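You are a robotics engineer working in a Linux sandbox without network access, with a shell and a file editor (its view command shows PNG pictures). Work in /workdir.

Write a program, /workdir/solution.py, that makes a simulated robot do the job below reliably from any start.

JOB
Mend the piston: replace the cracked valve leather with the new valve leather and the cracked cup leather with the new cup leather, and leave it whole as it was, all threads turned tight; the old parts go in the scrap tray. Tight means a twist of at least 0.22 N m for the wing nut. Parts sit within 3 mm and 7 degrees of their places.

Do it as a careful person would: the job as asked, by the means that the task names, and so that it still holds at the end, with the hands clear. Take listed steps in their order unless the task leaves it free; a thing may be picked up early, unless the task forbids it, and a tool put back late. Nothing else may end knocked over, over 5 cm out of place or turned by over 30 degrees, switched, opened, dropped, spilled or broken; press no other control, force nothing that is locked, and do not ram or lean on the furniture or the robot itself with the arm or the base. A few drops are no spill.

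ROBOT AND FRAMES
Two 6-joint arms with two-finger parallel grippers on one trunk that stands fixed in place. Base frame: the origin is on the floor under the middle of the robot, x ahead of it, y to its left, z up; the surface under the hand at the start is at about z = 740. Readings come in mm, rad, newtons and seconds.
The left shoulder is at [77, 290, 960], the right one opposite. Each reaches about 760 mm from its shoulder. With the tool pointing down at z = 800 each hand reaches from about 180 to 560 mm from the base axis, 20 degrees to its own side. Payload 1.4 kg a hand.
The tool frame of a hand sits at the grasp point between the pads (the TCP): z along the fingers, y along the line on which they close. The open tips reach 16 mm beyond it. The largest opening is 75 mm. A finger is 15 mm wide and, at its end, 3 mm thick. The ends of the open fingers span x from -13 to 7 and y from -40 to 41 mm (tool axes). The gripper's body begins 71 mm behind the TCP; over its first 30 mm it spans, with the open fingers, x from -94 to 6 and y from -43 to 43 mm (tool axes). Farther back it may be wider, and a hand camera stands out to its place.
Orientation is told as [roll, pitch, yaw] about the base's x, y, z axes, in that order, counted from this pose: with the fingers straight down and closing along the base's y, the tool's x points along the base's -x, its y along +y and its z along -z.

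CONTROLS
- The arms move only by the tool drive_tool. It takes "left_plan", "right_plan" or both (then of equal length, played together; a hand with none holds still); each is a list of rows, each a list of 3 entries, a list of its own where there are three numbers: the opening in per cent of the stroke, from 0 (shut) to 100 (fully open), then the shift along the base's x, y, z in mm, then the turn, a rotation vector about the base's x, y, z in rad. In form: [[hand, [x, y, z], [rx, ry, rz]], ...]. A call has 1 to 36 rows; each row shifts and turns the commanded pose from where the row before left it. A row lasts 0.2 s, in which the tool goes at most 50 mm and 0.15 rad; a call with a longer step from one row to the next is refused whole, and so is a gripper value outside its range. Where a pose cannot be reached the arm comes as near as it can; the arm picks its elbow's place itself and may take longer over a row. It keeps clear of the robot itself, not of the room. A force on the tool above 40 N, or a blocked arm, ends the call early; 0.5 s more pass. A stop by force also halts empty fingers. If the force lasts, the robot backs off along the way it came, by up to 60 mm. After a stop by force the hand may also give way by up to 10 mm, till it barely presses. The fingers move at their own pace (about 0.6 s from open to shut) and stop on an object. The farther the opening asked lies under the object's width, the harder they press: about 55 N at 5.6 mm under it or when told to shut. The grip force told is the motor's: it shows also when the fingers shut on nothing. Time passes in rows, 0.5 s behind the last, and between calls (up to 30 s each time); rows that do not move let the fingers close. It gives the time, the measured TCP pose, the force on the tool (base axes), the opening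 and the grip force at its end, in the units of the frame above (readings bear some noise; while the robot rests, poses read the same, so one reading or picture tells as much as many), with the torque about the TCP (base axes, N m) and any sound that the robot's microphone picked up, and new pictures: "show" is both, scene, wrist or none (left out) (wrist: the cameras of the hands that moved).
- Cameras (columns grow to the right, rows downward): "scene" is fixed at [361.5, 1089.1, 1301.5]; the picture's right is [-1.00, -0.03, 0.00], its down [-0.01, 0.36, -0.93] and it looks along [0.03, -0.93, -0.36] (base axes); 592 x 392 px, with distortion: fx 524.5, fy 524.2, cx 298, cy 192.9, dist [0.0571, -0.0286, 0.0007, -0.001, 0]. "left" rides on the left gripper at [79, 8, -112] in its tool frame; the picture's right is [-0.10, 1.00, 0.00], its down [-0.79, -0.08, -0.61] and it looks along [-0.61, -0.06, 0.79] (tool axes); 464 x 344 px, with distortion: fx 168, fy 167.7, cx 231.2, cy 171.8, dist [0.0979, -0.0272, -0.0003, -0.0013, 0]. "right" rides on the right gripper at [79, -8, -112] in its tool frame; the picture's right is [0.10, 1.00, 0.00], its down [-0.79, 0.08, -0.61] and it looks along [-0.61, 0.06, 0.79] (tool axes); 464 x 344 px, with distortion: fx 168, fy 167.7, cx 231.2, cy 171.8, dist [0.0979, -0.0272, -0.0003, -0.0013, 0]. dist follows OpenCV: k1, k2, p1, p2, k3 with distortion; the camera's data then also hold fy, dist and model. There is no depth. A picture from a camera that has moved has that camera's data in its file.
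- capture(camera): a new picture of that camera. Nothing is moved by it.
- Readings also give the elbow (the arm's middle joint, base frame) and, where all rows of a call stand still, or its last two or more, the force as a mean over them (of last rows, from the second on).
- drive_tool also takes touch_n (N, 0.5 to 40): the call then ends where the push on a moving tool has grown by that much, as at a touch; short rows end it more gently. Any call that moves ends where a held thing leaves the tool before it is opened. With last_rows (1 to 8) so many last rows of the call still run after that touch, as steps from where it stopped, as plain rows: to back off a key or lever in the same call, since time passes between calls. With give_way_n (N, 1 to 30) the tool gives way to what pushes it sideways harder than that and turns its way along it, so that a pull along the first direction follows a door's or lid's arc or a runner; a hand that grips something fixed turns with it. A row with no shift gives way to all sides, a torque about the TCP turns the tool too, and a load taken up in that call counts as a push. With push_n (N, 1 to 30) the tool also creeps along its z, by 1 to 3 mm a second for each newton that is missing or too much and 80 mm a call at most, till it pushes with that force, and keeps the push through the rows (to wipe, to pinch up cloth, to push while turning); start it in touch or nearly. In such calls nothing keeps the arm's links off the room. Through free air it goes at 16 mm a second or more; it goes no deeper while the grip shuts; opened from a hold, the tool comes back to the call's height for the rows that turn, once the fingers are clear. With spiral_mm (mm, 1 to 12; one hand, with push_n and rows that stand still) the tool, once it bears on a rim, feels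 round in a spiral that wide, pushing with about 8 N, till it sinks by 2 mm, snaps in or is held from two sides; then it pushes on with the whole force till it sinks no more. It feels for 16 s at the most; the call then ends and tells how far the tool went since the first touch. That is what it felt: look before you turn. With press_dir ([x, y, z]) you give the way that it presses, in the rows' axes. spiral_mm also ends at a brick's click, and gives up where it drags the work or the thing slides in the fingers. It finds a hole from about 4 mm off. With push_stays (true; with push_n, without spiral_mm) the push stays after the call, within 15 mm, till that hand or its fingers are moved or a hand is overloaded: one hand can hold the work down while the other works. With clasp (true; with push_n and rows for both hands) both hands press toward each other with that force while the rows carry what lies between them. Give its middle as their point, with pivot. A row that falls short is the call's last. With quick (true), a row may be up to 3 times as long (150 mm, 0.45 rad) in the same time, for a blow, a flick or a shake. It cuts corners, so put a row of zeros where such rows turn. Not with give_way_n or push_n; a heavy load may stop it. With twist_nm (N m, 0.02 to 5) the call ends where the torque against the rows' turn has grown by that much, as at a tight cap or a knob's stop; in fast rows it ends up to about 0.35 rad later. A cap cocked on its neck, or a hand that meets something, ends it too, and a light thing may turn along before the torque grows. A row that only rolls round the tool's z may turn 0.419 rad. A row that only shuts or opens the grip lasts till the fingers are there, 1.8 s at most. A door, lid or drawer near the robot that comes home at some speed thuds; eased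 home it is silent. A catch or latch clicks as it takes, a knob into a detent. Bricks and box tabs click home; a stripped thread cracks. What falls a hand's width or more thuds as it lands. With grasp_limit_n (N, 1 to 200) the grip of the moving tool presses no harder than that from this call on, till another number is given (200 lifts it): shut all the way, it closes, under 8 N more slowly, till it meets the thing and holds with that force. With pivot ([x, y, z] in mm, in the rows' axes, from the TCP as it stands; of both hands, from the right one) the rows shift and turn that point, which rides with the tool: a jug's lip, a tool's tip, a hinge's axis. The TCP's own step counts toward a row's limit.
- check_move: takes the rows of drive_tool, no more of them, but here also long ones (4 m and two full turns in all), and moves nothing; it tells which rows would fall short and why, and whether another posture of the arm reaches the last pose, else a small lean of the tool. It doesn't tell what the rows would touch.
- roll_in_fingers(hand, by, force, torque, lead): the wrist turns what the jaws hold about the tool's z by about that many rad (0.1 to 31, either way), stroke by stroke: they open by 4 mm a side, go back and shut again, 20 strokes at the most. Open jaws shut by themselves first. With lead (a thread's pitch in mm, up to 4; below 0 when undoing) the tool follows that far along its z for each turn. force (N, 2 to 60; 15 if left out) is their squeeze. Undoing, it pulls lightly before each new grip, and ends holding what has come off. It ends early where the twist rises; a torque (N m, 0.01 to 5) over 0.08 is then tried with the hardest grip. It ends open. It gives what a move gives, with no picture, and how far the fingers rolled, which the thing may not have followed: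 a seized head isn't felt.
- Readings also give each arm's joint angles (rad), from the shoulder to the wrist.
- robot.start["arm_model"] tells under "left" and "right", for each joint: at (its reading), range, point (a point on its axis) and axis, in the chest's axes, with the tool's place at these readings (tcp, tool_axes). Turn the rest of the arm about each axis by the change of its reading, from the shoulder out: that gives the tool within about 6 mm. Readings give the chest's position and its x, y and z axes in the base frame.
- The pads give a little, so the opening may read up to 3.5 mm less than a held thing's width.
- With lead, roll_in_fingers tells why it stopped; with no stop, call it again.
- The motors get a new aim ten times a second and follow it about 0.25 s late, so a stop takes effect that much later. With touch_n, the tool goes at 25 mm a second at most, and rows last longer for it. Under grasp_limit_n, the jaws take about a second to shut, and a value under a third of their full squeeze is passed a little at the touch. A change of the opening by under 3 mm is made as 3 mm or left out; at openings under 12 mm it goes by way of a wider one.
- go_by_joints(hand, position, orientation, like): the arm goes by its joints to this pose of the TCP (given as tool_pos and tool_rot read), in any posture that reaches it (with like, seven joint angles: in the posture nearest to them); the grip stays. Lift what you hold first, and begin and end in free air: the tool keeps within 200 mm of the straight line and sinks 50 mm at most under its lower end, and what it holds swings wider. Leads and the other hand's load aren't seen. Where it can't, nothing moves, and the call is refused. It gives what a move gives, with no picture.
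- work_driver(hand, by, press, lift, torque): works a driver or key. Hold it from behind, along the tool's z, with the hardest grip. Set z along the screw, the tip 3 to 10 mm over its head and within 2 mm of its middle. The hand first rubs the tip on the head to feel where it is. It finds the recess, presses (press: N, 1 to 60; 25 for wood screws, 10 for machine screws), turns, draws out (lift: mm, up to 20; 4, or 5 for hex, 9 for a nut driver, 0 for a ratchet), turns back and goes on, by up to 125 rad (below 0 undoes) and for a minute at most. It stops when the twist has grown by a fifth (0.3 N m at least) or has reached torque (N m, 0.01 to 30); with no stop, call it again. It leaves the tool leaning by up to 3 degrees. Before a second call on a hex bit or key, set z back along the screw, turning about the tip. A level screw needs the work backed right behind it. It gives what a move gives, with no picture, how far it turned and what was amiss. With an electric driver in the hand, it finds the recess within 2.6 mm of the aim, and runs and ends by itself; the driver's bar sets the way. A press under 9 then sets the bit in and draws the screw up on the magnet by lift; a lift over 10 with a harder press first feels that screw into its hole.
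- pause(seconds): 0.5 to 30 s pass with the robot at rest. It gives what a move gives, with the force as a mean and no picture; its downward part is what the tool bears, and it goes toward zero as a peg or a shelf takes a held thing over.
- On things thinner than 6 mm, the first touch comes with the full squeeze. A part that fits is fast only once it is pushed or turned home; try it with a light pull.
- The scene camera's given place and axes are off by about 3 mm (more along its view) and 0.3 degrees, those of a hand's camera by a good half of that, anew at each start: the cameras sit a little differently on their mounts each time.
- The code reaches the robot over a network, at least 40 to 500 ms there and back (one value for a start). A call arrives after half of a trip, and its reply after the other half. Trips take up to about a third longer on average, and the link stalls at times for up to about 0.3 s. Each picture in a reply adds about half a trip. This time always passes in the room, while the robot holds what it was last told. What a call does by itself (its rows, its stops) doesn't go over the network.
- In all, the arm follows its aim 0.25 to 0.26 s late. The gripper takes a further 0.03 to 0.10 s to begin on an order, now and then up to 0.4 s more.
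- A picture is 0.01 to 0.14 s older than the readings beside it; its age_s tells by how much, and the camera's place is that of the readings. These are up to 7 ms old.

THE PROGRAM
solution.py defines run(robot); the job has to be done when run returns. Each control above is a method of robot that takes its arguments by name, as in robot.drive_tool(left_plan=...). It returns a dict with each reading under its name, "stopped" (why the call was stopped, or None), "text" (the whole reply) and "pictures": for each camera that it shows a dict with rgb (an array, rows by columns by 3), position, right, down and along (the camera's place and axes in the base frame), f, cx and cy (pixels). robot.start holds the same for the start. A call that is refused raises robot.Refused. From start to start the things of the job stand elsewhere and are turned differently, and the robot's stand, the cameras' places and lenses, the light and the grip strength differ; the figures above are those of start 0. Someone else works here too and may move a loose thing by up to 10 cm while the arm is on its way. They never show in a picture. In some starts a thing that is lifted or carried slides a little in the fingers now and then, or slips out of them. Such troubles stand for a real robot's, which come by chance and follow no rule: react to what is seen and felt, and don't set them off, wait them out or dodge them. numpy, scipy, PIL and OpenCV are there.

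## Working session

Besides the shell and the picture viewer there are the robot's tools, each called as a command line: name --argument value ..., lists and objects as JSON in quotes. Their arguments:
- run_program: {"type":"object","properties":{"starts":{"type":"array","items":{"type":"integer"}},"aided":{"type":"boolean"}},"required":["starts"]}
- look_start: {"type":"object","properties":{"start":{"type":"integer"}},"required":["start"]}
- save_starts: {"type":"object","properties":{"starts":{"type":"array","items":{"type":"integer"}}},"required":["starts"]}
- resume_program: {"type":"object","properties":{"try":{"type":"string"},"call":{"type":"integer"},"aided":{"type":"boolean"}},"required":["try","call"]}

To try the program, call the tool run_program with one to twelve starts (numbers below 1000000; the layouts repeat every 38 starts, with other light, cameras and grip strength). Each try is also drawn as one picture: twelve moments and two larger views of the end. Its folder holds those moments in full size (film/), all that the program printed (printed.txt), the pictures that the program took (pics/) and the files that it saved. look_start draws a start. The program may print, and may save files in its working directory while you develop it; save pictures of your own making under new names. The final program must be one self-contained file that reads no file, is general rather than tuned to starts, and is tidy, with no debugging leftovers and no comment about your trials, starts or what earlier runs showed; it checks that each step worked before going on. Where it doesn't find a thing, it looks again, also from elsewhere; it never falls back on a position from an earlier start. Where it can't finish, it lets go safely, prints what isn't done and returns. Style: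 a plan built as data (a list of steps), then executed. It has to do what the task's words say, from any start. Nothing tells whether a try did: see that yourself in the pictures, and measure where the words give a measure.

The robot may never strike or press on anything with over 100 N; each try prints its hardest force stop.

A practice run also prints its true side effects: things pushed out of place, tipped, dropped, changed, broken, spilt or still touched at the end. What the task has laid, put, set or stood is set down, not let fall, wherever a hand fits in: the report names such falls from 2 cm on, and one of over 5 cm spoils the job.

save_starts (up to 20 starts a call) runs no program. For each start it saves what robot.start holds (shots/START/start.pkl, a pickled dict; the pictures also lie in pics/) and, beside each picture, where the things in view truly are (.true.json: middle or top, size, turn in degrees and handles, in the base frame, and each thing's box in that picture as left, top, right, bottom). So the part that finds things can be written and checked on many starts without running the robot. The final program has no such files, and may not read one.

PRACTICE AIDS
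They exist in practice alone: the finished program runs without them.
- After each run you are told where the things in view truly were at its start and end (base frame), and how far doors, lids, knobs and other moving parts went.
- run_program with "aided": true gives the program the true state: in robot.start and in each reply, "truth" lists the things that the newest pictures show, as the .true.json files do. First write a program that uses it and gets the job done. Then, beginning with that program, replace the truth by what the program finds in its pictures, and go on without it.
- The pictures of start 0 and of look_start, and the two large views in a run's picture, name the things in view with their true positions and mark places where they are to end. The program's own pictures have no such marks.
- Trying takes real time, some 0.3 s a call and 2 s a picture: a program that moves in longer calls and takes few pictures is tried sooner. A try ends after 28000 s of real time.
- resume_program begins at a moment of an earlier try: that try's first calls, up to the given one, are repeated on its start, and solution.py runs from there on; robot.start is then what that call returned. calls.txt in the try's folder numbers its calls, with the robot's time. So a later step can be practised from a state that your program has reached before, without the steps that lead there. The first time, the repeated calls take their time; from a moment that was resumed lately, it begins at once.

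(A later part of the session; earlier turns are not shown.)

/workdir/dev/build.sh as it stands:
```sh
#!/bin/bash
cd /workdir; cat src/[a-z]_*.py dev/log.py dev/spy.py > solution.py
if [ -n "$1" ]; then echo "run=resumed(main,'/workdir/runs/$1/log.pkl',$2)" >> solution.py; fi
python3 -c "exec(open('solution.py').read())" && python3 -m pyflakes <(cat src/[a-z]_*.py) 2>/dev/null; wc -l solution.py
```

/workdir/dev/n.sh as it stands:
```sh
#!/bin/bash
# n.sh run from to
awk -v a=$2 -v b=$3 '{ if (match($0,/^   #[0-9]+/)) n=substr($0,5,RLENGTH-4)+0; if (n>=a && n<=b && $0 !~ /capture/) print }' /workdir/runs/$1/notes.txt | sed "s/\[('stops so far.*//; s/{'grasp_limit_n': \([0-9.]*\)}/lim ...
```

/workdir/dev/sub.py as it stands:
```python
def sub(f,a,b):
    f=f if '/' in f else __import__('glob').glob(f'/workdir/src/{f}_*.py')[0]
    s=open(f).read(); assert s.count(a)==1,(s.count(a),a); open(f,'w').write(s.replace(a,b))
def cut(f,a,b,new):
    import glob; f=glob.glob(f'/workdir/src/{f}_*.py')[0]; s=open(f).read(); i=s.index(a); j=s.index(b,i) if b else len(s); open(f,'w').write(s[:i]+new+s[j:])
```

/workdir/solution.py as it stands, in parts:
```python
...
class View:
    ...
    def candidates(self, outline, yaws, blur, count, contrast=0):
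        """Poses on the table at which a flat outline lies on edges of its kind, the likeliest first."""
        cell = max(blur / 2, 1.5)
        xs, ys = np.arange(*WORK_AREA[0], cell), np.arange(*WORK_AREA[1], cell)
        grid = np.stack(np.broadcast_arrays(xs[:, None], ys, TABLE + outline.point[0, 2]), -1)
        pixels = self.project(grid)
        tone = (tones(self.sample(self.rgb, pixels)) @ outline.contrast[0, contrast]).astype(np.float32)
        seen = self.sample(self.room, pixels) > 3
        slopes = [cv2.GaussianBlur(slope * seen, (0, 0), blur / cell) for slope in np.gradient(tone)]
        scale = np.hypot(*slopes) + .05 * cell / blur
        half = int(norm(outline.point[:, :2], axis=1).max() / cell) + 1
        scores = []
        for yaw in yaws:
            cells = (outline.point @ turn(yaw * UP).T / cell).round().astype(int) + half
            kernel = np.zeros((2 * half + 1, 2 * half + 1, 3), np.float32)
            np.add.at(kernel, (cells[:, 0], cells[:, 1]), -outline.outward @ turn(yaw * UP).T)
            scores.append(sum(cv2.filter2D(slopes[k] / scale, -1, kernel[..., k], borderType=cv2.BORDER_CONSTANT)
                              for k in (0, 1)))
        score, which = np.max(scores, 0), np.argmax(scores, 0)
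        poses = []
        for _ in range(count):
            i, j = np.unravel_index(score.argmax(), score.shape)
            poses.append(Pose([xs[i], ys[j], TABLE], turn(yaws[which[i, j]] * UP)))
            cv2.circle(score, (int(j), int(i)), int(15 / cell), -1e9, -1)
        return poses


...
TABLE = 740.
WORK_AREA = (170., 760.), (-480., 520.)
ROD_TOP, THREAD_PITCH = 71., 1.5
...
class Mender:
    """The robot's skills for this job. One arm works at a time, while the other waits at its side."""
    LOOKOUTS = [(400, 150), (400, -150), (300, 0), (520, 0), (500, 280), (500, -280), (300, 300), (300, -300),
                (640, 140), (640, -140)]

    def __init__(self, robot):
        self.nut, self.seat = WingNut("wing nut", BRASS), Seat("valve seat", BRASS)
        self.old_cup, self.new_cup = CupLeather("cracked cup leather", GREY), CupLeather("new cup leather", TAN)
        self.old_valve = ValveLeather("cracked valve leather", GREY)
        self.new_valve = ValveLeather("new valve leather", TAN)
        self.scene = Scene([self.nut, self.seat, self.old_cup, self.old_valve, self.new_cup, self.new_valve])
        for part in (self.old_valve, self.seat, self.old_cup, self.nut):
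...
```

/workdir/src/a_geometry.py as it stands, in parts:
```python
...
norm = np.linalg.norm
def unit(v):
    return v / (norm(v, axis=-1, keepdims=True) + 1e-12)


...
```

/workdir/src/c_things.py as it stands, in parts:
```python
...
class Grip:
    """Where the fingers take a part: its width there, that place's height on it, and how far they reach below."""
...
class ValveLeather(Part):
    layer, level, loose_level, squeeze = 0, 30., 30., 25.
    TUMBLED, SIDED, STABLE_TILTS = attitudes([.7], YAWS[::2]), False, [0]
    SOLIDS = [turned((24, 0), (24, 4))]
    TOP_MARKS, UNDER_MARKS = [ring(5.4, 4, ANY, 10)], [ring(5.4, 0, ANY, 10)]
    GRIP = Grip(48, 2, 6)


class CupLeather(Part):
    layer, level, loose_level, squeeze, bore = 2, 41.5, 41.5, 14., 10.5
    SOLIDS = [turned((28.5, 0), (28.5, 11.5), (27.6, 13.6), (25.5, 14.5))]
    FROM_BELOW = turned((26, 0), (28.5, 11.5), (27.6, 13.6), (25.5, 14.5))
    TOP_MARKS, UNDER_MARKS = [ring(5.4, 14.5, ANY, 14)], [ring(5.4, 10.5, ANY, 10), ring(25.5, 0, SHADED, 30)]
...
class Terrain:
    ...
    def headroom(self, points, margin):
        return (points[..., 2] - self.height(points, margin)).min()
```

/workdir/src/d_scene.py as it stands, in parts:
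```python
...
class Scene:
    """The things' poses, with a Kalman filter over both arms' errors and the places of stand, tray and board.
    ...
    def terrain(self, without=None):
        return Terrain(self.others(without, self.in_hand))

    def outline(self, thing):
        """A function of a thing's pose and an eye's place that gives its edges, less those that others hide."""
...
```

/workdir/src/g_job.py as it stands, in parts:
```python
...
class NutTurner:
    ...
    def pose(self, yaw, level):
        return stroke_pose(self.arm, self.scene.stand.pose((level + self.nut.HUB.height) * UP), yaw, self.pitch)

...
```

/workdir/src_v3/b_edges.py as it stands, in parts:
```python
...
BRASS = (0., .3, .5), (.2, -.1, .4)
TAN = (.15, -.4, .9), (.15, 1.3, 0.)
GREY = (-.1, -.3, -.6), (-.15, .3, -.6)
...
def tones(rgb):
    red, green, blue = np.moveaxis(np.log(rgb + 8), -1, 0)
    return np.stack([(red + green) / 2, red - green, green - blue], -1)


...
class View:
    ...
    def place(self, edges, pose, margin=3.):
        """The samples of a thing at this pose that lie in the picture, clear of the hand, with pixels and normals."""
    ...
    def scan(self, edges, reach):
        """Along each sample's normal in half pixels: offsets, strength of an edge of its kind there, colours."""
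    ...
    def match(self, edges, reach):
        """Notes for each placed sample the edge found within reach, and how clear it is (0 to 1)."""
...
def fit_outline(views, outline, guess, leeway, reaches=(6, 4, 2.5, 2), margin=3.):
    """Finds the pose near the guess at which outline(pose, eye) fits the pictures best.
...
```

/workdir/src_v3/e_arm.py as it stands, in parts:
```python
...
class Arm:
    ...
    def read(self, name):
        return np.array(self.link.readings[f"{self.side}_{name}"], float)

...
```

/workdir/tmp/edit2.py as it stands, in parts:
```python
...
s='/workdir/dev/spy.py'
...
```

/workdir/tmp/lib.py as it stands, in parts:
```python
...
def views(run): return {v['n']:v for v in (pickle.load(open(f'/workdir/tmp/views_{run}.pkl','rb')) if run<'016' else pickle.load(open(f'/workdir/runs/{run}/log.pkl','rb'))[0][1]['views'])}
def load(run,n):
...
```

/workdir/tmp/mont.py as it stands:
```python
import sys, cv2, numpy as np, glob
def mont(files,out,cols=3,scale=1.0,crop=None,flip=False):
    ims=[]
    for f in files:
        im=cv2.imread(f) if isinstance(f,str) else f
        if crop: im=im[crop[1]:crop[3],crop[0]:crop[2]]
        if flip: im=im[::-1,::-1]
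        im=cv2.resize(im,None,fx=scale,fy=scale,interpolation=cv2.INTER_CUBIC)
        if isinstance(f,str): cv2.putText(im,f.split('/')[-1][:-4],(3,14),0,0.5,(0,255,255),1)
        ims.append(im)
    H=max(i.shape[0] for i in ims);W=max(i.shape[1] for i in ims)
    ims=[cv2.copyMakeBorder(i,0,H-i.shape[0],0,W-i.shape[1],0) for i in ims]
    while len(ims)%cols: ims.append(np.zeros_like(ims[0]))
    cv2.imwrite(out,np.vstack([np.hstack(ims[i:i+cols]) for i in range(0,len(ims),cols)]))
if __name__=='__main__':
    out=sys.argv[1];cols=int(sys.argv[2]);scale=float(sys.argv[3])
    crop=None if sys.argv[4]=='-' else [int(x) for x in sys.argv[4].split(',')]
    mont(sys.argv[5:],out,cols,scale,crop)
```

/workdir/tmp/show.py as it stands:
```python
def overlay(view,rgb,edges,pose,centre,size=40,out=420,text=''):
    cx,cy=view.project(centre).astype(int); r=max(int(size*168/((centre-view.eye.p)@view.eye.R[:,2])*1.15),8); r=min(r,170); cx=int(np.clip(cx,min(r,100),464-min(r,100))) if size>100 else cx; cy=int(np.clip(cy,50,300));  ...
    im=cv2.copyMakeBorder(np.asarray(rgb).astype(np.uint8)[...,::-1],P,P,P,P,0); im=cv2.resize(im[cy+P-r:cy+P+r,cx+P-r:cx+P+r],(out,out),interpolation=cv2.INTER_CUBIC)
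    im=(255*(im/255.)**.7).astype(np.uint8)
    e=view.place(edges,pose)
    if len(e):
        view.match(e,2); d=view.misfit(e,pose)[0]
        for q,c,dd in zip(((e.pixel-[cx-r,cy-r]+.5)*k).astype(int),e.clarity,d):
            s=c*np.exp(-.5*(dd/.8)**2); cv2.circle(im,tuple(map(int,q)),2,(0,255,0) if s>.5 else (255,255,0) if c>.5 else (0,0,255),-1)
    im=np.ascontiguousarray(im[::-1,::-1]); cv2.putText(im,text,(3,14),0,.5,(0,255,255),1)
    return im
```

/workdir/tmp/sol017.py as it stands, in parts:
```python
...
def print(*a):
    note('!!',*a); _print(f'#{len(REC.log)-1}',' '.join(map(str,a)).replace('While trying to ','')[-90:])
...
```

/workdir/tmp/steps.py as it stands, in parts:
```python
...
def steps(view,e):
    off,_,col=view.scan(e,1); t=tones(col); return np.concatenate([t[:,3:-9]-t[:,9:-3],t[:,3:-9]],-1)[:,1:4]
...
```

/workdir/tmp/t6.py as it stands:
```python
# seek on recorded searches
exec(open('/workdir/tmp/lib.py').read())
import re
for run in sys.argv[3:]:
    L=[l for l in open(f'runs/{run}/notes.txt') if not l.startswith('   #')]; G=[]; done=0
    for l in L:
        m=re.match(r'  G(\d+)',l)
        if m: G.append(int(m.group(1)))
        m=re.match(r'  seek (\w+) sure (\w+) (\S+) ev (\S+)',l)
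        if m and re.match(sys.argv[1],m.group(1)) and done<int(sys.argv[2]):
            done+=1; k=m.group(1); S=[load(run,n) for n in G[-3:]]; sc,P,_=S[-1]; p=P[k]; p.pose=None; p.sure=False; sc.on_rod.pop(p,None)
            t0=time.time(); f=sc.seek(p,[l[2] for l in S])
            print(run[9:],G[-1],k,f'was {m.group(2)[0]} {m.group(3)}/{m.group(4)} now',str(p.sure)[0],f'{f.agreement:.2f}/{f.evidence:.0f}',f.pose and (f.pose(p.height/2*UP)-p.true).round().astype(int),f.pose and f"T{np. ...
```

```bash
cd /workdir; cat > tmp/v35.py <<'EOF'
exec(open('/workdir/tmp/lib.py').read())
ims=[]
L=sorted(n for n in views('022_start12') if n<=77)
for run,n,k in [('023_start21',23,'nval'),('023_start21',25,'nval'),('023_start21',27,'nval'),('023_start21',21,'nval'),('022_start12',19,'nval'),('022_start12',21,'nval'),('022_start12',L[-2],'nval'),('022_start12',L[-1],'nval')]:
    sc,P,v=load(run,n); p=P[k]
    f=fit_outline([v],sc.outline(p),p.pose,Scene.SNUG)
    ims.append(overlay(v,v.raw,sc.outline(p)(f.pose,v.eye.p),f.pose,p.middle,46,300,f"{n} {f.agreement:.2f} {f.count} {(f.pose.p-p.pose.p)[:2].round(1)} d{norm(v.eye.p-p.pose.p):.0f}"))
mont(ims,'/workdir/tmp/v35.png',4)
EOF
python3 tmp/v35.py
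```

```text
(no output)
```

View /workdir/tmp/v35.png

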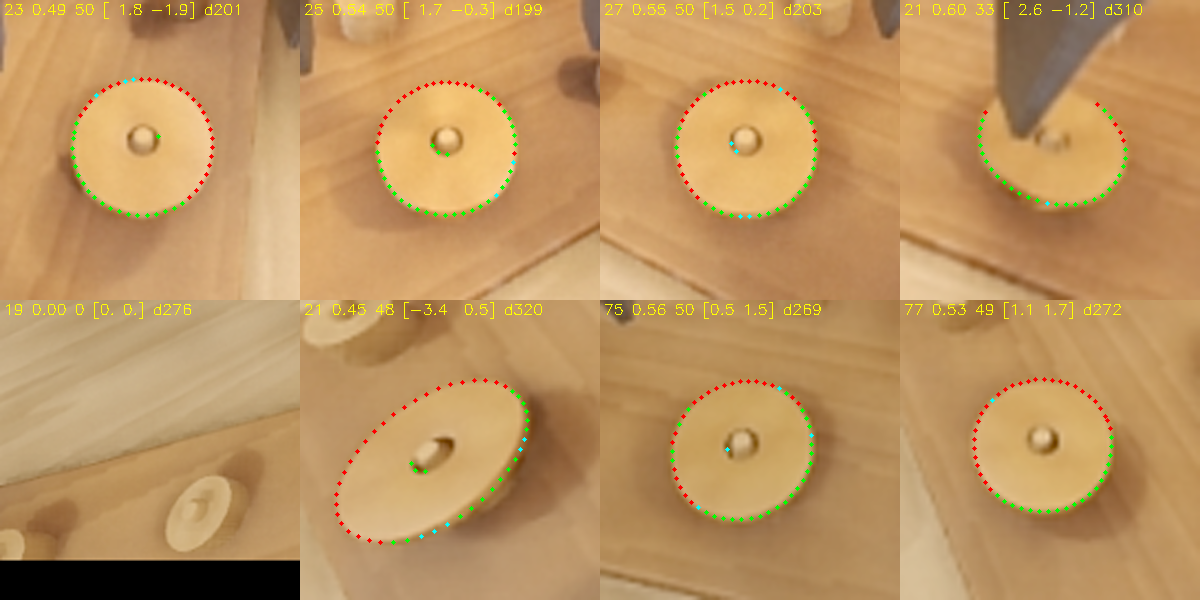

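```bash
cd /workdir; cat > tmp/t36.py <<'EOF'
exec(open('/workdir/tmp/lib.py').read())
D=[]; rng=np.random.default_rng(0)
for r in sorted(glob.glob('/workdir/runs/02[23]_*')+glob.glob('/workdir/runs/01[67]_*')):
    r=r.split('/')[-1]; c={}
    for n,w in views(r).items():
      for k,name in (('nval','new valve leather'),('ncup','new cup leather')):
        t=w['truth'].get(name)
        if not(t and w['origin'] and n>12 and norm(w['eye'][0]-t['centre'])<290 and t['tilt']<3): continue
        kind='held' if w['held']==name else 'rod' if w['parts'][name][2] else 'loose'
        if c.get((k,kind),0)>=(5 if kind=='loose' else 2) or (k=='nval' and w['parts']['valve seat'][2] and kind=='rod'): continue
        sc,P,v=load(r,n); p=P[k]
        f=fit_outline([v],sc.outline(p),p.pose,Scene.SNUG)
        if f.count<40: continue
        c[k,kind]=c.get((k,kind),0)+1
        out=[]
        for pose in [f.pose]+[f.pose+np.r_[unit(rng.normal(size=2))*rng.uniform(50,120),0] for _ in range(3)]:
            e=v.place(sc.outline(p)(pose,v.eye.p),pose); e=e[e.contrast.any((1,2))]
            if len(e)<10: out.append(None); continue
            col=v.scan(e,1)[2]; out.append(tones(col[:,3:-9])-tones(col[:,9:-3]))
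        D.append((r,k,kind,out))
    views.cache_clear()
pickle.dump(D,open('/workdir/tmp/steps.pkl','wb')); print(len(D))
EOF
python3 tmp/t36.py; cat > tmp/t37.py <<'EOF'
import pickle,numpy as np,itertools
D=pickle.load(open('/workdir/tmp/steps.pkl','rb'))
def cl(s,C): return np.clip(((s@np.array(C).T).max((1,2))-.03)/.12,0,1).mean()
def ev(k,C):
    o=''
    for kind in ('loose','held','rod'):
        by={}
        for r,kk,kd,out in D:
            if kk==k and kd==kind and out[0] is not None: by.setdefault(r,[]).append(cl(out[0],C))
        m=np.sort([np.mean(x) for x in by.values()]); o+=f' {kind} {m.mean():.2f} low {m[:3].round(2)}'
    bg=np.mean([cl(s,C) for r,kk,kd,out in D if kk==k and kd=='loose' for s in out[1:] if s is not None])
    print(k,C,o,f'bg {bg:.3f}')
for k in ('nval','ncup'):
  for C in [((.15,-.4,.9),(.15,1.3,0)),((.3,-.4,.9),(.15,1.3,0)),((.45,-.4,.7),(.15,1.3,0)),((.3,-.8,.8),(.15,1.3,0)),((.4,-.8,.5),(.15,1.3,0)),((.4,-.8,.5),(0,.8,.5)),((.5,-.6,.3),(0,.6,.7)),((.5,-.6,.5),(.05,.9,.4)),((.3,-1.2,.4),(.1,.8,.5))]: ev(k,C)
EOF
python3 tmp/t37.py
```

```text
Traceback (most recent call last):
  File "/workdir/tmp/t36.py", line 5, in <module>
    for n,w in views(r).items():
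               ~~~~~^^^
  File "<string>", line 8, in views
KeyError: 'views'
Traceback (most recent call last):
  File "/workdir/tmp/t37.py", line 14, in <module>
    for C in [((.15,-.4,.9),(.15,1.3,0)),((.3,-.4,.9),(.15,1.3,0)),((.45,-.4,.7),(.15,1.3,0)),((.3,-.8,.8),(.15,1.3,0)),((.4,-.8,.5),(.15,1.3,0)),((.4,-.8,.5),(0,.8,.5)),((.5,-.6,.3),(0,.6,.7)),((.5,-.6,.5),(.05,.9,.4)),((.3,-1.2,.4),(.1,.8,.5))]: ev(k,C)
                                                                                                                                                                                                                                                        ~~^^^^^
  File "/workdir/tmp/t37.py", line 8, in ev
    for r,kk,kd,out in D:
        ^^^^^^^^^^^
ValueError: not enough values to unpack (expected 4, got 3)
```

```bash
cd /workdir; sed -i 's/01\[67\]_/017_/' tmp/t36.py; python3 tmp/t36.py && python3 tmp/t37.py
```

```text
494
nval ((0.15, -0.4, 0.9), (0.15, 1.3, 0))  loose 0.68 low [0.46 0.55 0.57] held 0.84 low [0.62 0.64 0.66] rod 0.96 low [0.94 0.94 0.94] bg 0.087
nval ((0.3, -0.4, 0.9), (0.15, 1.3, 0))  loose 0.84 low [0.68 0.71 0.72] held 0.87 low [0.65 0.65 0.75] rod 0.97 low [0.94 0.97 0.97] bg 0.097
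nval ((0.45, -0.4, 0.7), (0.15, 1.3, 0))  loose 0.91 low [0.72 0.77 0.79] held 0.87 low [0.63 0.65 0.76] rod 0.96 low [0.94 0.95 0.95] bg 0.113
nval ((0.3, -0.8, 0.8), (0.15, 1.3, 0))  loose 0.91 low [0.73 0.76 0.79] held 0.87 low [0.64 0.64 0.77] rod 0.96 low [0.91 0.94 0.96] bg 0.116
nval ((0.4, -0.8, 0.5), (0.15, 1.3, 0))  loose 0.92 low [0.73 0.77 0.79] held 0.86 low [0.62 0.63 0.76] rod 0.94 low [0.89 0.9  0.94] bg 0.136
nval ((0.4, -0.8, 0.5), (0, 0.8, 0.5))  loose 0.93 low [0.76 0.82 0.83] held 0.90 low [0.68 0.74 0.77] rod 0.97 low [0.95 0.95 0.96] bg 0.155
nval ((0.5, -0.6, 0.3), (0, 0.6, 0.7))  loose 0.93 low [0.76 0.83 0.84] held 0.91 low [0.68 0.77 0.78] rod 0.98 low [0.96 0.97 0.97] bg 0.167
nval ((0.5, -0.6, 0.5), (0.05, 0.9, 0.4))  loose 0.93 low [0.75 0.8  0.82] held 0.90 low [0.67 0.74 0.78] rod 0.98 low [0.95 0.96 0.96] bg 0.149
nval ((0.3, -1.2, 0.4), (0.1, 0.8, 0.5))  loose 0.93 low [0.75 0.8  0.81] held 0.88 low [0.61 0.71 0.74] rod 0.97 low [0.93 0.95 0.96] bg 0.157
ncup ((0.15, -0.4, 0.9), (0.15, 1.3, 0))  loose 0.89 low [0.72 0.76 0.76] held 0.86 low [0.62 0.63 0.65] rod 0.85 low [0.61 0.62 0.64] bg 0.068
ncup ((0.3, -0.4, 0.9), (0.15, 1.3, 0))  loose 0.91 low [0.78 0.79 0.8 ] held 0.89 low [0.67 0.71 0.74] rod 0.88 low [0.62 0.63 0.64] bg 0.072
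ncup ((0.45, -0.4, 0.7), (0.15, 1.3, 0))  loose 0.90 low [0.77 0.78 0.78] held 0.91 low [0.77 0.78 0.79] rod 0.87 low [0.59 0.59 0.63] bg 0.079
ncup ((0.3, -0.8, 0.8), (0.15, 1.3, 0))  loose 0.87 low [0.72 0.75 0.75] held 0.90 low [0.72 0.75 0.78] rod 0.85 low [0.58 0.59 0.63] bg 0.085
ncup ((0.4, -0.8, 0.5), (0.15, 1.3, 0))  loose 0.85 low [0.67 0.69 0.72] held 0.91 low [0.79 0.8  0.81] rod 0.86 low [0.61 0.61 0.66] bg 0.093
ncup ((0.4, -0.8, 0.5), (0, 0.8, 0.5))  loose 0.92 low [0.78 0.78 0.8 ] held 0.93 low [0.8  0.8  0.83] rod 0.90 low [0.71 0.71 0.72] bg 0.098
ncup ((0.5, -0.6, 0.3), (0, 0.6, 0.7))  loose 0.94 low [0.8  0.8  0.83] held 0.94 low [0.82 0.82 0.84] rod 0.95 low [0.81 0.83 0.88] bg 0.105
ncup ((0.5, -0.6, 0.5), (0.05, 0.9, 0.4))  loose 0.92 low [0.79 0.8  0.81] held 0.94 low [0.81 0.82 0.82] rod 0.91 low [0.71 0.72 0.73] bg 0.095
ncup ((0.3, -1.2, 0.4), (0.1, 0.8, 0.5))  loose 0.91 low [0.73 0.74 0.78] held 0.93 low [0.78 0.78 0.84] rod 0.92 low [0.75 0.8  0.84] bg 0.106
```

```bash
cd /workdir; python3 - <<'EOF'
import sys; sys.path.insert(0,'dev')
from sub import *
sub('b','TAN = (.15, -.4, .9), (.15, 1.3, 0.)','TAN = (.35, -.45, .9), (.15, 1.3, 0.)')
sub('/workdir/tmp/t6.py',"f'{time.time()-t0:.0f}s')","f.pose and f.pose.tilt>.1 and ([round(abs(unit(v.eye.p-f.pose.p)@f.pose.R[:,2]),2).item() for v in f.shown],round(sc.terrain(p).headroom(f.pose(p.corners),2))) or '')")
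EOF
python3 tmp/t6.py nval 10 022_start12 022_start19 > tmp/o1.txt & python3 tmp/t6.py nval 10 023_start21 023_start33 023_start11 023_start3 > tmp/o2.txt; wait; cat tmp/o1.txt tmp/o2.txt; cat tmp/t7.py | head -20
```

```text
12 21 nval was F 0.80/23 now F 0.46/16 [ 124 -331  -13] T51/0  ([0.08, 0.01, 0.2], -29)
12 28 nval was F 0.52/26 now F 0.44/12 [ 184 -509  -29] T78/0  ([0.4, 0.11, 0.12], -48)
12 34 nval was F 0.42/11 now F 0.57/22 [ 185 -496  -16] T53/0  ([0.04, 0.04], -32)
12 41 nval was F 0.46/15 now F 0.54/10 [  34 -202  -11] T32/0  ([0.24], -8)
12 47 nval was F 0.80/21 now F 0.75/20 [ 173 -317  -17] T18/0  ([0.1], 6)
12 53 nval was F 0.70/36 now F 0.62/18 [  98 -529  -15] T33/0  ([0.05, 0.01], -7)
12 59 nval was F 0.49/26 now F 0.83/33 [ 166 -545  -34] T42/0  ([0.02, 0.04, 0.13], -19)
12 65 nval was F 0.48/19 now F 0.64/20 [ 112 -520  -13] T51/0  ([0.24, 0.02], -10)
12 71 nval was F 0.35/5 now F 0.41/10 [ 206 -370  -19] T49/0  ([0.39, 0.04, 0.18], -9)
12 77 nval was T 0.51/33 now T 0.73/67 [0 1 0] T0/0  
19 21 nval was F 0.63/28 now F 0.86/65 [1 1 0] T0/0  
19 27 nval was F 0.78/19 now F 0.63/14 [2 3 0] T0/0  
19 34 nval was F 0.54/11 now F 0.73/18 [ -85 -505  -24] T54/0  ([0.17, 0.03], -13)
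19 41 nval was F 0.83/35 now F 0.91/39 [ 1 -1  0] T0/0  
19 47 nval was T 0.67/53 now T 0.81/75 [1 1 0] T0/0  
21 21 nval was F 0.58/31 now F 0.73/48 [ 4 -2  0] T0/0  
21 27 nval was F 0.44/21 now T 0.64/49 [2 0 0] T0/0  
21 33 nval was F 0.59/19 now F 0.80/33 [ 1 -1  0] T0/0  
21 39 nval was F 0.66/32 now F 0.72/29 [-119 -289  -23] T46/0  ([0.15, 0.1], -37)
21 46 nval was T 0.58/36 now F 0.55/14 [-180  -34   -6] T15/0  ([0.73], 11)
21 223 nval was F 0.56/28 now F 0.69/20 [ -40 -267  -24] T54/0  ([0.03, 0.17], -12)
21 229 nval was F 0.43/7 now F 0.50/8 [0 1 0] T0/0  
21 235 nval was F 0.51/14 now F 0.68/19 [ -93 -273  -20] T61/0  ([0.06, 0.13], -16)
21 241 nval was T 0.56/28 now T 0.61/33 [0 1 0] T0/0  
33 21 nval was T 0.72/65 now T 0.87/87 [-3  0  0] T0/0  
11 21 nval was T 0.61/40 now T 0.74/62 [-1  1  0] T0/0  
11 242 nval was T 0.76/75 now T 0.84/88 [-1  1  0] T25/25  ([0.92, 0.67, 0.52], 0)
3 21 nval was T 0.57/43 now T 0.78/76 [0 2 0] T0/0  
3 200 nval was T 0.77/84 now T 0.87/101 [0 1 1] T9/6  ([0.99, 0.93, 0.84], 0)
# on-rod agreement: true cases and absent/askew cases
exec(open('/workdir/tmp/lib.py').read())
import re
T={};F={}
for d in sorted(glob.glob('runs/017_*')):
    run=d[5:]; txt=open(d+'/notes.txt').read(); V=views(run); ns=sorted(V)
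    def ag(n,k):
        sc,P,view=load(run,n); p=P[k]; sc.on_rod.pop(p,None); sc.in_hand=None
        f=best(sc.fit_on_rod(p,[view],l,p.UPRIGHT) for l in np.arange(p.level,p.loose_level+1,4.5)); return f'{f.agreement:.2f}'[1:]+(f'/{sc.askew_fit(p,[view]).agreement*100:.0f}' if f.agreement>.4 else ''),p
    for n,k in re.findall(r'  G(\d+) .*\n  (\w+) on rod .*\n  verify',txt):
        a,p=ag(int(n),k); (T if p.truth['tilt']<5 else F).setdefault(k,[]).append(a+'!'*(p.truth['tilt']>5))
        nx={'nval':'seat','seat':'ncup','ncup':'nut'}.get(k)
        if nx: F.setdefault(nx,[]).append(ag(int(n),nx)[0])
    n=[n for n in ns if V[n]['held']=='new valve leather' and V[n]['tag']=='G'][-2]; F.setdefault('nval',[]).append(ag(n,'nval')[0])
    views.cache_clear()
for k in T: print(k,'true',*sorted(T[k]),' false',*sorted(F[k]))
```

```bash
cd /workdir; python3 - <<'EOF'
import sys; sys.path.insert(0,'dev')
from sub import *
sub('c','''    GRIP = Grip(48, 2, 6)
''','''    GRIP = Grip(48, 2, 6)

    def outline(self, eye):
        """Seen edge-on it is a mere line, which any straight edge would match."""
        edges = super().outline(eye)
        return edges if abs(unit(eye)[2]) > .23 else edges[:0]
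''')
EOF
sed -i "s#runs/017_\*#runs/'+sys.argv[1]+'_*#" tmp/t7.py; python3 tmp/t6.py nval 10 022_start12 > tmp/o1.txt & python3 tmp/t7.py 022; python3 tmp/t7.py 017; wait; cat tmp/o1.txt;  cat tmp/held.py | head -30
```

```text
nval true .59/24 .63/25 .63/40 .68/0 .72/24 .77/23 .80/25 .82/20 .82/25 .83/15 .86/22 .93/20  false .06 .09 .10 .12 .14 .15 .16 .16 .17 .18 .21 .25
seat true .56/16 .57/16 .59/21 .59/21 .59/38 .59/39 .60/43 .61/13 .61/33 .61/47 .65/36 .70/20  false .06 .06 .06 .08 .09 .09 .09 .09 .11 .12 .17 .19
ncup true .50/40 .59/32 .60/44 .63/36 .63/59 .66/30 .66/40 .68/30 .68/39 .70/33 .73/43 .85/43  false .13 .15 .15 .16 .17 .18 .19 .20 .20 .20 .20 .20
nval true .72/20 .72/23 .73/28 .75/38 .79/31 .80/30 .80/33 .81/27 .84/19 .87/22 .88/23 .88/24  false .04 .07 .08 .13 .14 .16 .18 .18 .20 .20 .20 .21
seat true .55/21 .56/12 .58/19 .58/50 .59/22 .60/24 .60/38 .60/59 .62/23 .63/21 .64/12 .66/27  false .04 .04 .05 .06 .07 .07 .07 .09 .10 .13 .15 .16
ncup true .62/33 .62/36 .63/28 .64/26 .64/49 .68/21 .68/31 .70/51 .72/22 .72/42 .80/50  false .15 .16 .17 .18 .18 .20 .20 .20 .20 .22 .22 .26
nut true .57/55 .60/58 .63/47 .65/46 .65/51 .66/48 .70/43 .70/47 .72/47  false .18 .21 .23 .23 .23 .23 .23 .24 .24 .25 .27 .43/56! .51/57!
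12 21 nval was F 0.80/23 now F 0.56/13 [-4  0  0] T0/0  
12 28 nval was F 0.52/26 now F 0.41/8 [ 188 -504  -27] T66/0  ([0.63, 0.38], -45)
12 34 nval was F 0.42/11 now F 0.47/7 [-2  1  0] T0/0  
12 41 nval was F 0.46/15 now F 0.49/9 [ 388 -387  -14] T37/0  ([0.7], 2)
12 47 nval was F 0.80/21 now F 0.43/14 [ 379 -381    2] T40/0  ([0.7, 0.6], 17)
12 53 nval was F 0.70/36 now F 0.48/7 [ 208 -411  -22] T65/0  ([0.23], -13)
12 59 nval was F 0.49/26 now F 0.52/15 [ 149 -531  -22] T40/0  ([0.02, 0.02, 0.11], -10)
12 65 nval was F 0.48/19 now F 0.37/3 [  91 -361  -15] T62/0  ([0.44], -32)
12 71 nval was F 0.35/5 now F 0.34/4 [ 380 -359    2] T27/0  ([0.68, 0.53], 21)
12 77 nval was T 0.51/33 now T 0.73/67 [0 1 0] T0/0  
exec(open('/workdir/tmp/lib.py').read())
np.set_printoptions(precision=0,sign=' ',floatmode='fixed')
for d in sorted(sum([glob.glob(f'runs/{r}_*') for r in sys.argv[1:]],[])):
    run=d[5:]; V=views(run); seq=[]
    def flush():
        if seq:
            a=np.array([s[1] for s in seq]); t=[s[2] for s in seq]
            if abs(a-a[0]).max()>2.5 or max(t)>3 or abs(a[0]).max()>3.5: print(run,name,' '.join(f"{n}:{e[0]:.0f},{e[1]:.0f},{e[2]:.0f}T{t}" for n,e,t in seq[:7]))
        seq.clear()
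    prev=None
    for n in sorted(V):
        v=V[n]
        if not v['held']: flush(); prev=v; continue
        if seq and v['held']!=name: flush()
        name=v['held']; t=v['truth'][name]; off=np.r_[v['stand'][:2]-v['origin'][0],0]
        tool=Pose(*v['eye'])@Pose(*v['mount']).inverse(); grasp=Pose(*v['grasp'])
        h={'wing nut':24,'valve seat':18}.get(name,14.5 if 'cup' in name else 4)
        c=(grasp@tool.inverse())(t['centre']+off)-Pose(*prev['parts'][name][0])(h/2*UP)
        seq.append((n,turn(-grasp.yaw*UP)@c,t['tilt']))
    flush(); views.cache_clear()
```

```bash
cd /workdir; dev/build.sh; cat dev/cold.py >> solution.py; echo "run=cold('023_start23',['new_valve'],[0,invert('seat'),6])" >> solution.py
```

```text
1763 solution.py
```

resume_program --try "023_start23" --call 194 --aided true

```text
start 23: the program ran to its end; ended at 2256 s after 662 calls; force stops 0; side effects: none; picture: runs/027_start23/film.png
truly, at the start (base frame, mm): new valve leather middle [422.0, 229.0, 772.0], turned -117.0 degrees; valve seat middle [435.0, -20.0, 783.0], turned -90.0 degrees; new cup leather middle [301.0, 157.0, 747.0], turned 179.0 degrees; wing nut middle [435.0, -20.0, 808.0], turned -90.0 degrees; cracked valve leather middle [435.0, -20.0, 772.0], turned -90.0 degrees; cracked cup leather middle [435.0, -20.0, 789.0], turned -90.0 degrees; scrap tray top [455.0, -205.0, 744.0], turned -90.0 degrees; peg board middle [460.0, 210.0, 759.0], turned -117.0 degrees; scrap tray middle [455.0, -205.0, 754.0], turned -90.0 degrees
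truly, at the end (base frame, mm): new valve leather middle [436.0, -20.0, 772.0], turned -130.0 degrees; valve seat middle [311.0, -500.0, 765.0], turned 79.0 degrees; new cup leather middle [301.0, 157.0, 747.0], turned 179.0 degrees; wing nut middle [335.0, -16.0, 752.0], turned -135.0 degrees; cracked valve leather middle [441.0, -237.0, 746.0], turned -119.0 degrees; cracked cup leather middle [472.0, -174.0, 751.0], turned -87.0 degrees; scrap tray top [456.0, -205.0, 744.0], turned -91.0 degrees; scrap tray middle [456.0, -205.0, 754.0], turned -91.0 degrees; pump piston leaflet middle [732.0, -66.0, 873.0], turned -90.0 degrees; peg board middle [460.0, 209.0, 759.0], turned -117.0 degrees
#140 put the valve seat back: the valve seat slipped out of the fingers.
#244 put the valve seat back: the valve seat is nowhere to be seen.
#332 put the valve seat back: the valve seat is nowhere to be seen.
#413 put the valve seat back: the valve seat is nowhere to be seen.
#500 put the valve seat back: the valve seat is nowhere to be seen.
#587 put the valve seat back: the valve seat is nowhere to be seen.
#662 put the valve seat back: the valve seat is nowhere to be seen.
#662 failed put the valve seat back
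```

```bash
cd /workdir; grep -E 'seek seat|!!|TAKE|LETGO|verify' runs/027_start23/notes.txt | sed 's/ st 0.*//' | cut -c1-150 | head -36
```

```text
  seek seat sure False 0.60 ev 67 [(0.81, 76), (0.71, 76), (0.27, 72)] (-1,3,2)T7/0
  seek seat sure False 0.75 ev 119 [(0.78, 76), (0.78, 82), (0.71, 106)] (-0,1,-0)T0/0
  seek seat sure True 0.66 ev 114 [(0.66, 107), (0.67, 107), (0.64, 107)] (-1,0,-0)T180/0WRONG
 TAKE valve seat right yaw 0.52 pitch 0.80 slack 18 cost 23.9 [363.54  38.88 759.79] ([369.0, 44.0, 749.0], -69.0, 0, [740.0, 758.0])
 LETGO lag 7.7 ([355.0, -93.0, 773.0], 30.0, 90, [745.0, 800.0])
  verify seat sure True (-3,1,-1)T90/90
 TAKE valve seat right yaw -1.17 pitch -0.50 slack 18 cost 7.1 [ 348.   -107.48  774.96] ([350.0, -96.0, 765.0], 24.0, 90, [733.0, 796.0])
 LETGO lag 0.7 ([347.0, 70.0, 753.0], 169.0, 170, [739.0, 768.0])
  verify seat sure True (2,3,-0)T0/180WRONG
!! INVERTED ([346.0, 69.0, 749.0], 172.0, 180, [740.0, 758.0])
  seek seat sure True 0.81 ev 102 [(0.8, 67), (0.82, 67), (0.8, 67)] (2,2,-0)T180/180
 TAKE valve seat left yaw 5.50 pitch 0.80 slack 18 cost 23.8 [338.13  69.34 759.73] ([346.0, 69.0, 749.0], 172.0, 180, [740.0, 758.0])
 LETGO lag 5.5 ([353.0, 67.0, 764.0], 150.0, 89, [730.0, 799.0])
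  verify seat sure True (2,3,-1)T90/90
 TAKE valve seat left yaw 1.01 pitch -0.60 slack 18 cost 6.7 [355.58  67.4  774.29] ([353.0, 67.0, 765.0], 150.0, 90, [730.0, 799.0])
 LETGO lag 1.6 ([354.0, -94.0, 753.0], 86.0, 1, [743.0, 763.0])
  verify seat sure True (-1,1,-0)T0/0
 TAKE valve seat right yaw 0.52 pitch 0.30 slack 18 cost 0.5 [ 347.32 -101.75  761.07] ([354.0, -93.0, 749.0], 86.0, 0, [740.0, 758.0])
!! While trying to put the valve seat back: the valve seat slipped out of the fingers.
 LETGO lag 0.0 ([342.0, -338.0, 765.0], -101.0, 90, [733.0, 796.0])
  seek seat sure False 0.56 ev 16 [(0.56, 63)] (-4,629,4)T69/90
  seek seat sure False 0.39 ev 9 [(0.43, 48), (0.36, 46)] (109,492,33)T90/90
  seek seat sure False 0.48 ev 18 [(0.48, 103)] (-5,623,8)T110/90
  seek seat sure False 0.22 ev -9 [(0.2, 64), (0.24, 52)] (92,361,3)T90/90
  seek seat sure False 0.32 ev 1 [(0.26, 10), (0.33, 62)] (375,290,-10)T167/90
  seek seat sure False 0.36 ev 4 [(0.36, 58)] (429,422,-4)T31/90
  seek seat sure False 0.41 ev 15 [(0.37, 61), (0.48, 52), (0.37, 21)] (349,300,11)T68/90
  seek seat sure False 0.32 ev 5 [(0.26, 100), (0.32, 101), (0.37, 93)] (82,231,3)T105/90
  seek seat sure False 0.60 ev 17 [(0.6, 58)] (9,621,-2)T164/90
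  seek seat sure False 0.50 ev 20 [(0.5, 101)] (18,630,5)T123/90
  seek seat sure False 0.40 ev 6 [(0.4, 61)] (385,281,1)T46/90
  seek seat sure False 0.46 ev 11 [(0.46, 65)] (13,685,13)T90/90
  seek seat sure False 0.41 ev 7 [(0.45, 15), (0.39, 50)] (109,493,33)T90/90
  seek seat sure False 0.48 ev 41 [(0.44, 98), (0.48, 98), (0.56, 35)] (133,829,-16)T117/90
  seek seat sure False 0.47 ev 10 [(0.47, 58)] (24,528,-3)T30/90
  seek seat sure False 0.57 ev 18 [(0.57, 66)] (-13,645,3)T106/90
```

```bash
cd /workdir; python3 - <<'EOF'
import glob,json,numpy as np
D={}
for f in glob.glob('shots/*/pics/*.true.json')+glob.glob('shots/*/*.true.json'):
    j=json.load(open(f)); j=j if isinstance(j,list) else j.get('things') or next(v for v in j.values() if isinstance(v,list))
    for t in j:
        c=t.get('centre') or t.get('top')
        if c: D.setdefault(t['name'],[]).append((c,t.get('size')))
for k,v in D.items():
    a=np.array([c for c,s in v]); print(k,len(a),a.min(0),a.max(0),v[0][1])
EOF
W=150 dev/n.sh 027_start23 134 143; python3 tmp/mont.py tmp/v38.png 2 1 - runs/027_start23/film/11_*.png start0/pics/000_scene.png
```

```text
new valve leather 114 [299.  66. 772.] [597. 325. 772.] [48.0, 48.0, 4.0]
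valve seat 81 [ 435. -120.  783.] [485.  80. 783.] [49.0, 49.0, 18.0]
new cup leather 114 [ 265. -100.  747.] [652. 257. 757.] [57.0, 57.0, 14.0]
wing nut 114 [ 435. -120.  808.] [485.  80. 808.] [48.0, 40.0, 24.0]
cracked valve leather 87 [ 435. -120.  772.] [485.  80. 772.] [48.0, 48.0, 4.0]
cracked cup leather 114 [ 435. -120.  789.] [485.  80. 789.] [57.0, 57.0, 14.0]
scrap tray 225 [ 455. -305.  744.] [ 505. -105.  754.] [156.0, 106.0]
peg board 108 [340.  80. 759.] [639. 312. 759.] [250.0, 164.0, 38.0]
pump piston leaflet 9 [ 681. -201.  873.] [697. -40. 873.] [420.0, 193.0, 265.0]
   #134 t911.1 r 16r g67 d[ -0.1   0.  -29.1] rz0.00  -> [350.1, -84.8, 763.1] F [-0.5, -0.7, -0.1] Tz 0.0 w 66.7 0.0  
  G135 r st 0.68 tr 0.97 bd 0.95 nut 0.72(-1,3,0) seat 0.73(-2,1,-1)
   #136 t913.7 r 7r g67 d[0.5 0.2 0.2] rz-0.00  -> [350.2, -84.5, 763.2] F [-0.3, -0.6, -0.7] Tz 0.0 w 66.7 0.1  
   #137 t915.7 r 1r g0 d[0. 0. 0.] rz0.00 lim40.0 -> [350.4, -84.3, 763.2] F [-0.4, 0.0, -0.2] Tz -0.01 w 47.9 32.6  
 CLASP 47.9 32.6 dz -0.2 ([354.0, -93.0, 749.0], 86.0, 0, [740.0, 758.0])
   #138 t918.2 r 9r g0 d[ 1.3  0.4 15.2] rz0.00  -> [348.9, -85.8, 773.3] F [0.9, -0.1, -1.6] Tz -0.03 w 47.9 32.5  
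  L139 r seat* 0.66(-2,2,-1)z9.3 st 0.83 tr 0.99 bd 0.99 nut 0.71(-1,3,0)
 PUT rod_spots [ 4.79  0.29 20.87] [-0.3   0.   -0.96]
   #140 t922.3 r 14r g0 d[81.7 72.8 74.3] rz-0.78  -> [395.0, -43.5, 856.9] F [2.3, 1.8, 0.2] Tz -0.05 w 0.0 41.7 stopped in row 9 (right hand): the h
!! While trying to put the valve seat back: the valve seat slipped out of the fingers.
 LETGO lag 0.0 ([342.0, -338.0, 765.0], -101.0, 90, [733.0, 796.0])
   #141 t923.4 r 1r g30 d[0. 0. 0.] rz0.00 lim200 -> [395.3, -43.9, 856.6] F [-1.0, 0.2, 0.0] Tz 0.02 w 30.0 0.0  
   #142 t925.0 r 4r g30 d[ 0.7 -0.5 -1.4] rz-0.00  -> [395.4, -44.2, 856.1] F [-0.5, -0.6, 0.5] Tz -0.02 w 30.0 0.0  
   #143 t926.1 r 1r g75 d[0. 0. 0.] rz0.00 lim200 -> [395.6, -43.9, 856.1] F [0.1, -0.1, 0.6] Tz 0.03 w 74.9 0.1  
```

View /workdir/tmp/v38.png

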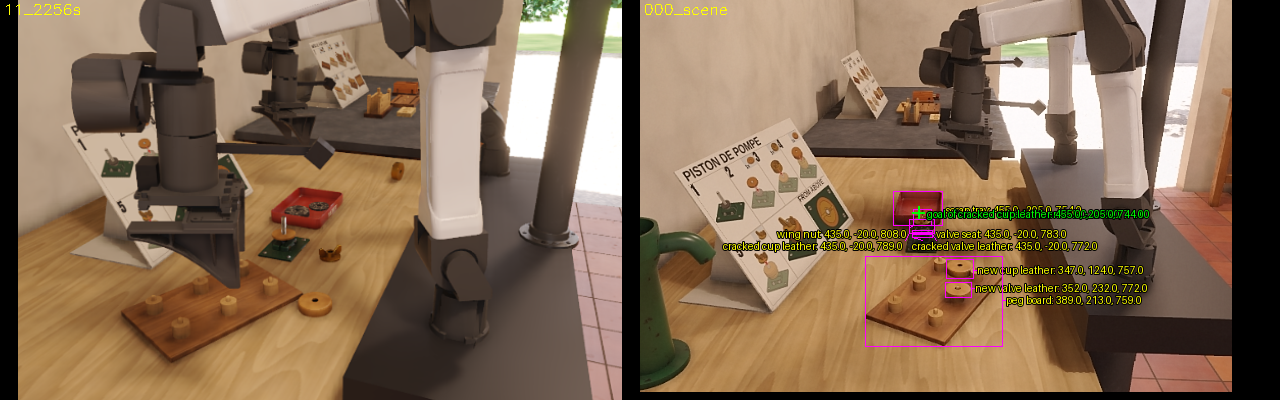

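```bash
cd /workdir; cat > tmp/edit12.py <<'EOF'
import sys; sys.path.insert(0,'dev')
from sub import *
sub('b','np.arange(*WORK_AREA[0], cell), np.arange(*WORK_AREA[1], cell)','np.arange(*SEARCH_AHEAD, cell), self.eye.p[1] + np.arange(-SEARCH_ASIDE, SEARCH_ASIDE, cell)')
sub('c','WORK_AREA = (170., 760.), (-480., 520.)','SEARCH_AHEAD, SEARCH_ASIDE = (170., 760.), 470.')
sub('g','(640, 140), (640, -140)]','(640, 140), (640, -140), (420, 480), (420, -480), (330, 640), (330, -640)]')
EOF
python3 tmp/edit12.py; grep ' 926\.1' runs/027_start23/calls.txt; dev/build.sh; cat dev/cold.py >> solution.py; echo "run=cold('023_start23',['new_valve'],[0,6])" >> solution.py
```

```text
337 926.1 s drive_tool
1763 solution.py
```

resume_program --try "027_start23" --call 337 --aided true

```text
start 23: the program ran to its end; ended at 1495 s after 217 calls; force stops 0; side effects: none; picture: runs/028_start23/film.png
truly, at the start (base frame, mm): new valve leather middle [422.0, 229.0, 772.0], turned -117.0 degrees; valve seat middle [435.0, -20.0, 783.0], turned -90.0 degrees; new cup leather middle [301.0, 157.0, 747.0], turned 179.0 degrees; wing nut middle [435.0, -20.0, 808.0], turned -90.0 degrees; cracked valve leather middle [435.0, -20.0, 772.0], turned -90.0 degrees; cracked cup leather middle [435.0, -20.0, 789.0], turned -90.0 degrees; scrap tray top [455.0, -205.0, 744.0], turned -90.0 degrees; peg board middle [460.0, 210.0, 759.0], turned -117.0 degrees; scrap tray middle [455.0, -205.0, 754.0], turned -90.0 degrees
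truly, at the end (base frame, mm): new valve leather middle [435.0, -20.0, 772.0], turned -123.0 degrees; valve seat middle [434.0, -20.0, 783.0], turned 18.0 degrees; new cup leather middle [301.0, 157.0, 747.0], turned 179.0 degrees; wing nut middle [335.0, -16.0, 752.0], turned -135.0 degrees; cracked valve leather middle [443.0, -240.0, 746.0], turned -118.0 degrees; cracked cup leather middle [472.0, -176.0, 751.0], turned -87.0 degrees; scrap tray top [457.0, -209.0, 744.0], turned -89.0 degrees; scrap tray middle [457.0, -209.0, 754.0], turned -89.0 degrees; peg board middle [460.0, 210.0, 759.0], turned -117.0 degrees; pump piston leaflet middle [732.0, -66.0, 873.0], turned -90.0 degrees
#155 put the valve seat back: the valve seat is nowhere to be seen.
```

```bash
cd /workdir; grep -E 'seek seat|!!|TAKE|LETGO|verify' runs/028_start23/notes.txt | sed 's/ st 0.*//' | cut -c1-130 | head -32
```

```text
  seek seat sure False 0.83 ev 65 [(0.88, 19), (0.82, 104)] (-1,0,-0)T0/0
  seek seat sure False 0.71 ev 16 [(0.88, 32)] (-0,1,-0)T0/0
  seek seat sure False 0.55 ev 50 [(0.55, 67), (0.67, 67), (0.42, 67)] (1,3,-5)T167/0
  seek seat sure False 0.67 ev 109 [(0.76, 86), (0.67, 101), (0.6, 107)] (-3,2,-0)T0/0
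  seek seat sure False 0.78 ev 52 [(0.78, 107)] (-1,2,-0)T0/0
  seek seat sure False 0.82 ev 114 [(0.75, 45), (0.84, 107), (0.83, 69)] (-3,1,-0)T0/0
  seek seat sure False 0.69 ev 42 [(0.69, 106)] (-3,1,-0)T0/0
  seek seat sure False 0.37 ev 12 [(0.35, 69), (0.39, 97)] (-14,278,14)T111/0
  seek seat sure False 0.82 ev 54 [(0.82, 104)] (-4,3,-0)T0/0
  seek seat sure False 0.81 ev 53 [(0.81, 104)] (-4,3,-0)T0/0
  seek seat sure False 0.81 ev 53 [(0.81, 104)] (-4,1,-0)T0/0
  seek seat sure False 0.52 ev 23 [(0.52, 101)] (-1,268,23)T122/0
  seek seat sure False 0.87 ev 38 [(0.98, 10), (0.85, 57)] (-3,3,-0)T0/0
  seek seat sure False 0.47 ev 39 [(0.43, 98), (0.49, 99), (0.54, 30)] (112,471,2)T118/0
  seek seat sure False 0.53 ev 23 [(0.53, 98)] (-37,771,15)T150/0
  seek seat sure False 0.46 ev 24 [(0.42, 99), (0.54, 49)] (308,1235,2)T151/0
  seek seat sure False 0.37 ev 18 [(0.33, 58), (0.46, 98), (0.3, 100)] (327,1237,16)T90/0
  seek seat sure False 0.44 ev 14 [(0.44, 98)] (77,765,-1)T32/0
  seek seat sure False 0.55 ev 29 [(0.54, 58), (0.56, 58)] (172,-642,-8)T131/0
  seek seat sure False 0.39 ev 9 [(0.39, 98)] (-50,-597,13)T39/0
  seek seat sure False 0.73 ev 21 [(0.73, 48)] (-24,326,14)T180/0
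  seek seat sure False 0.47 ev 13 [(0.51, 58), (0.34, 17)] (-59,1093,15)T90/0
!! While trying to put the valve seat back: the valve seat is nowhere to be seen.
  seek seat sure False 0.65 ev 36 [(0.87, 18), (0.6, 86)] (331,1237,16)T90/0
  seek seat sure False 0.45 ev 44 [(0.38, 98), (0.52, 99), (0.44, 99)] (313,1239,3)T153/0
  seek seat sure False 0.43 ev 11 [(0.49, 58), (0.27, 25)] (-60,1088,15)T90/0
  seek seat sure False 0.73 ev 22 [(0.73, 50)] (-24,327,14)T180/0
  seek seat sure False 0.84 ev 55 [(0.84, 102)] (-3,1,-0)T0/0
  seek seat sure True 0.67 ev 118 [(0.69, 107), (0.68, 107), (0.64, 107)] (-3,2,-0)T0/0
 TAKE valve seat right yaw 0.52 pitch 0.30 slack 18 cost 0.2 [ 322.12 -146.92  761.36] ([331.0, -140.0, 749.0], 34.0, 0, [740.0, 7
 LETGO lag 2.2 ([434.0, -20.0, 784.0], 18.0, 0, [774.0, 793.0])
  verify seat sure True (1,0,-1)T0/0
```

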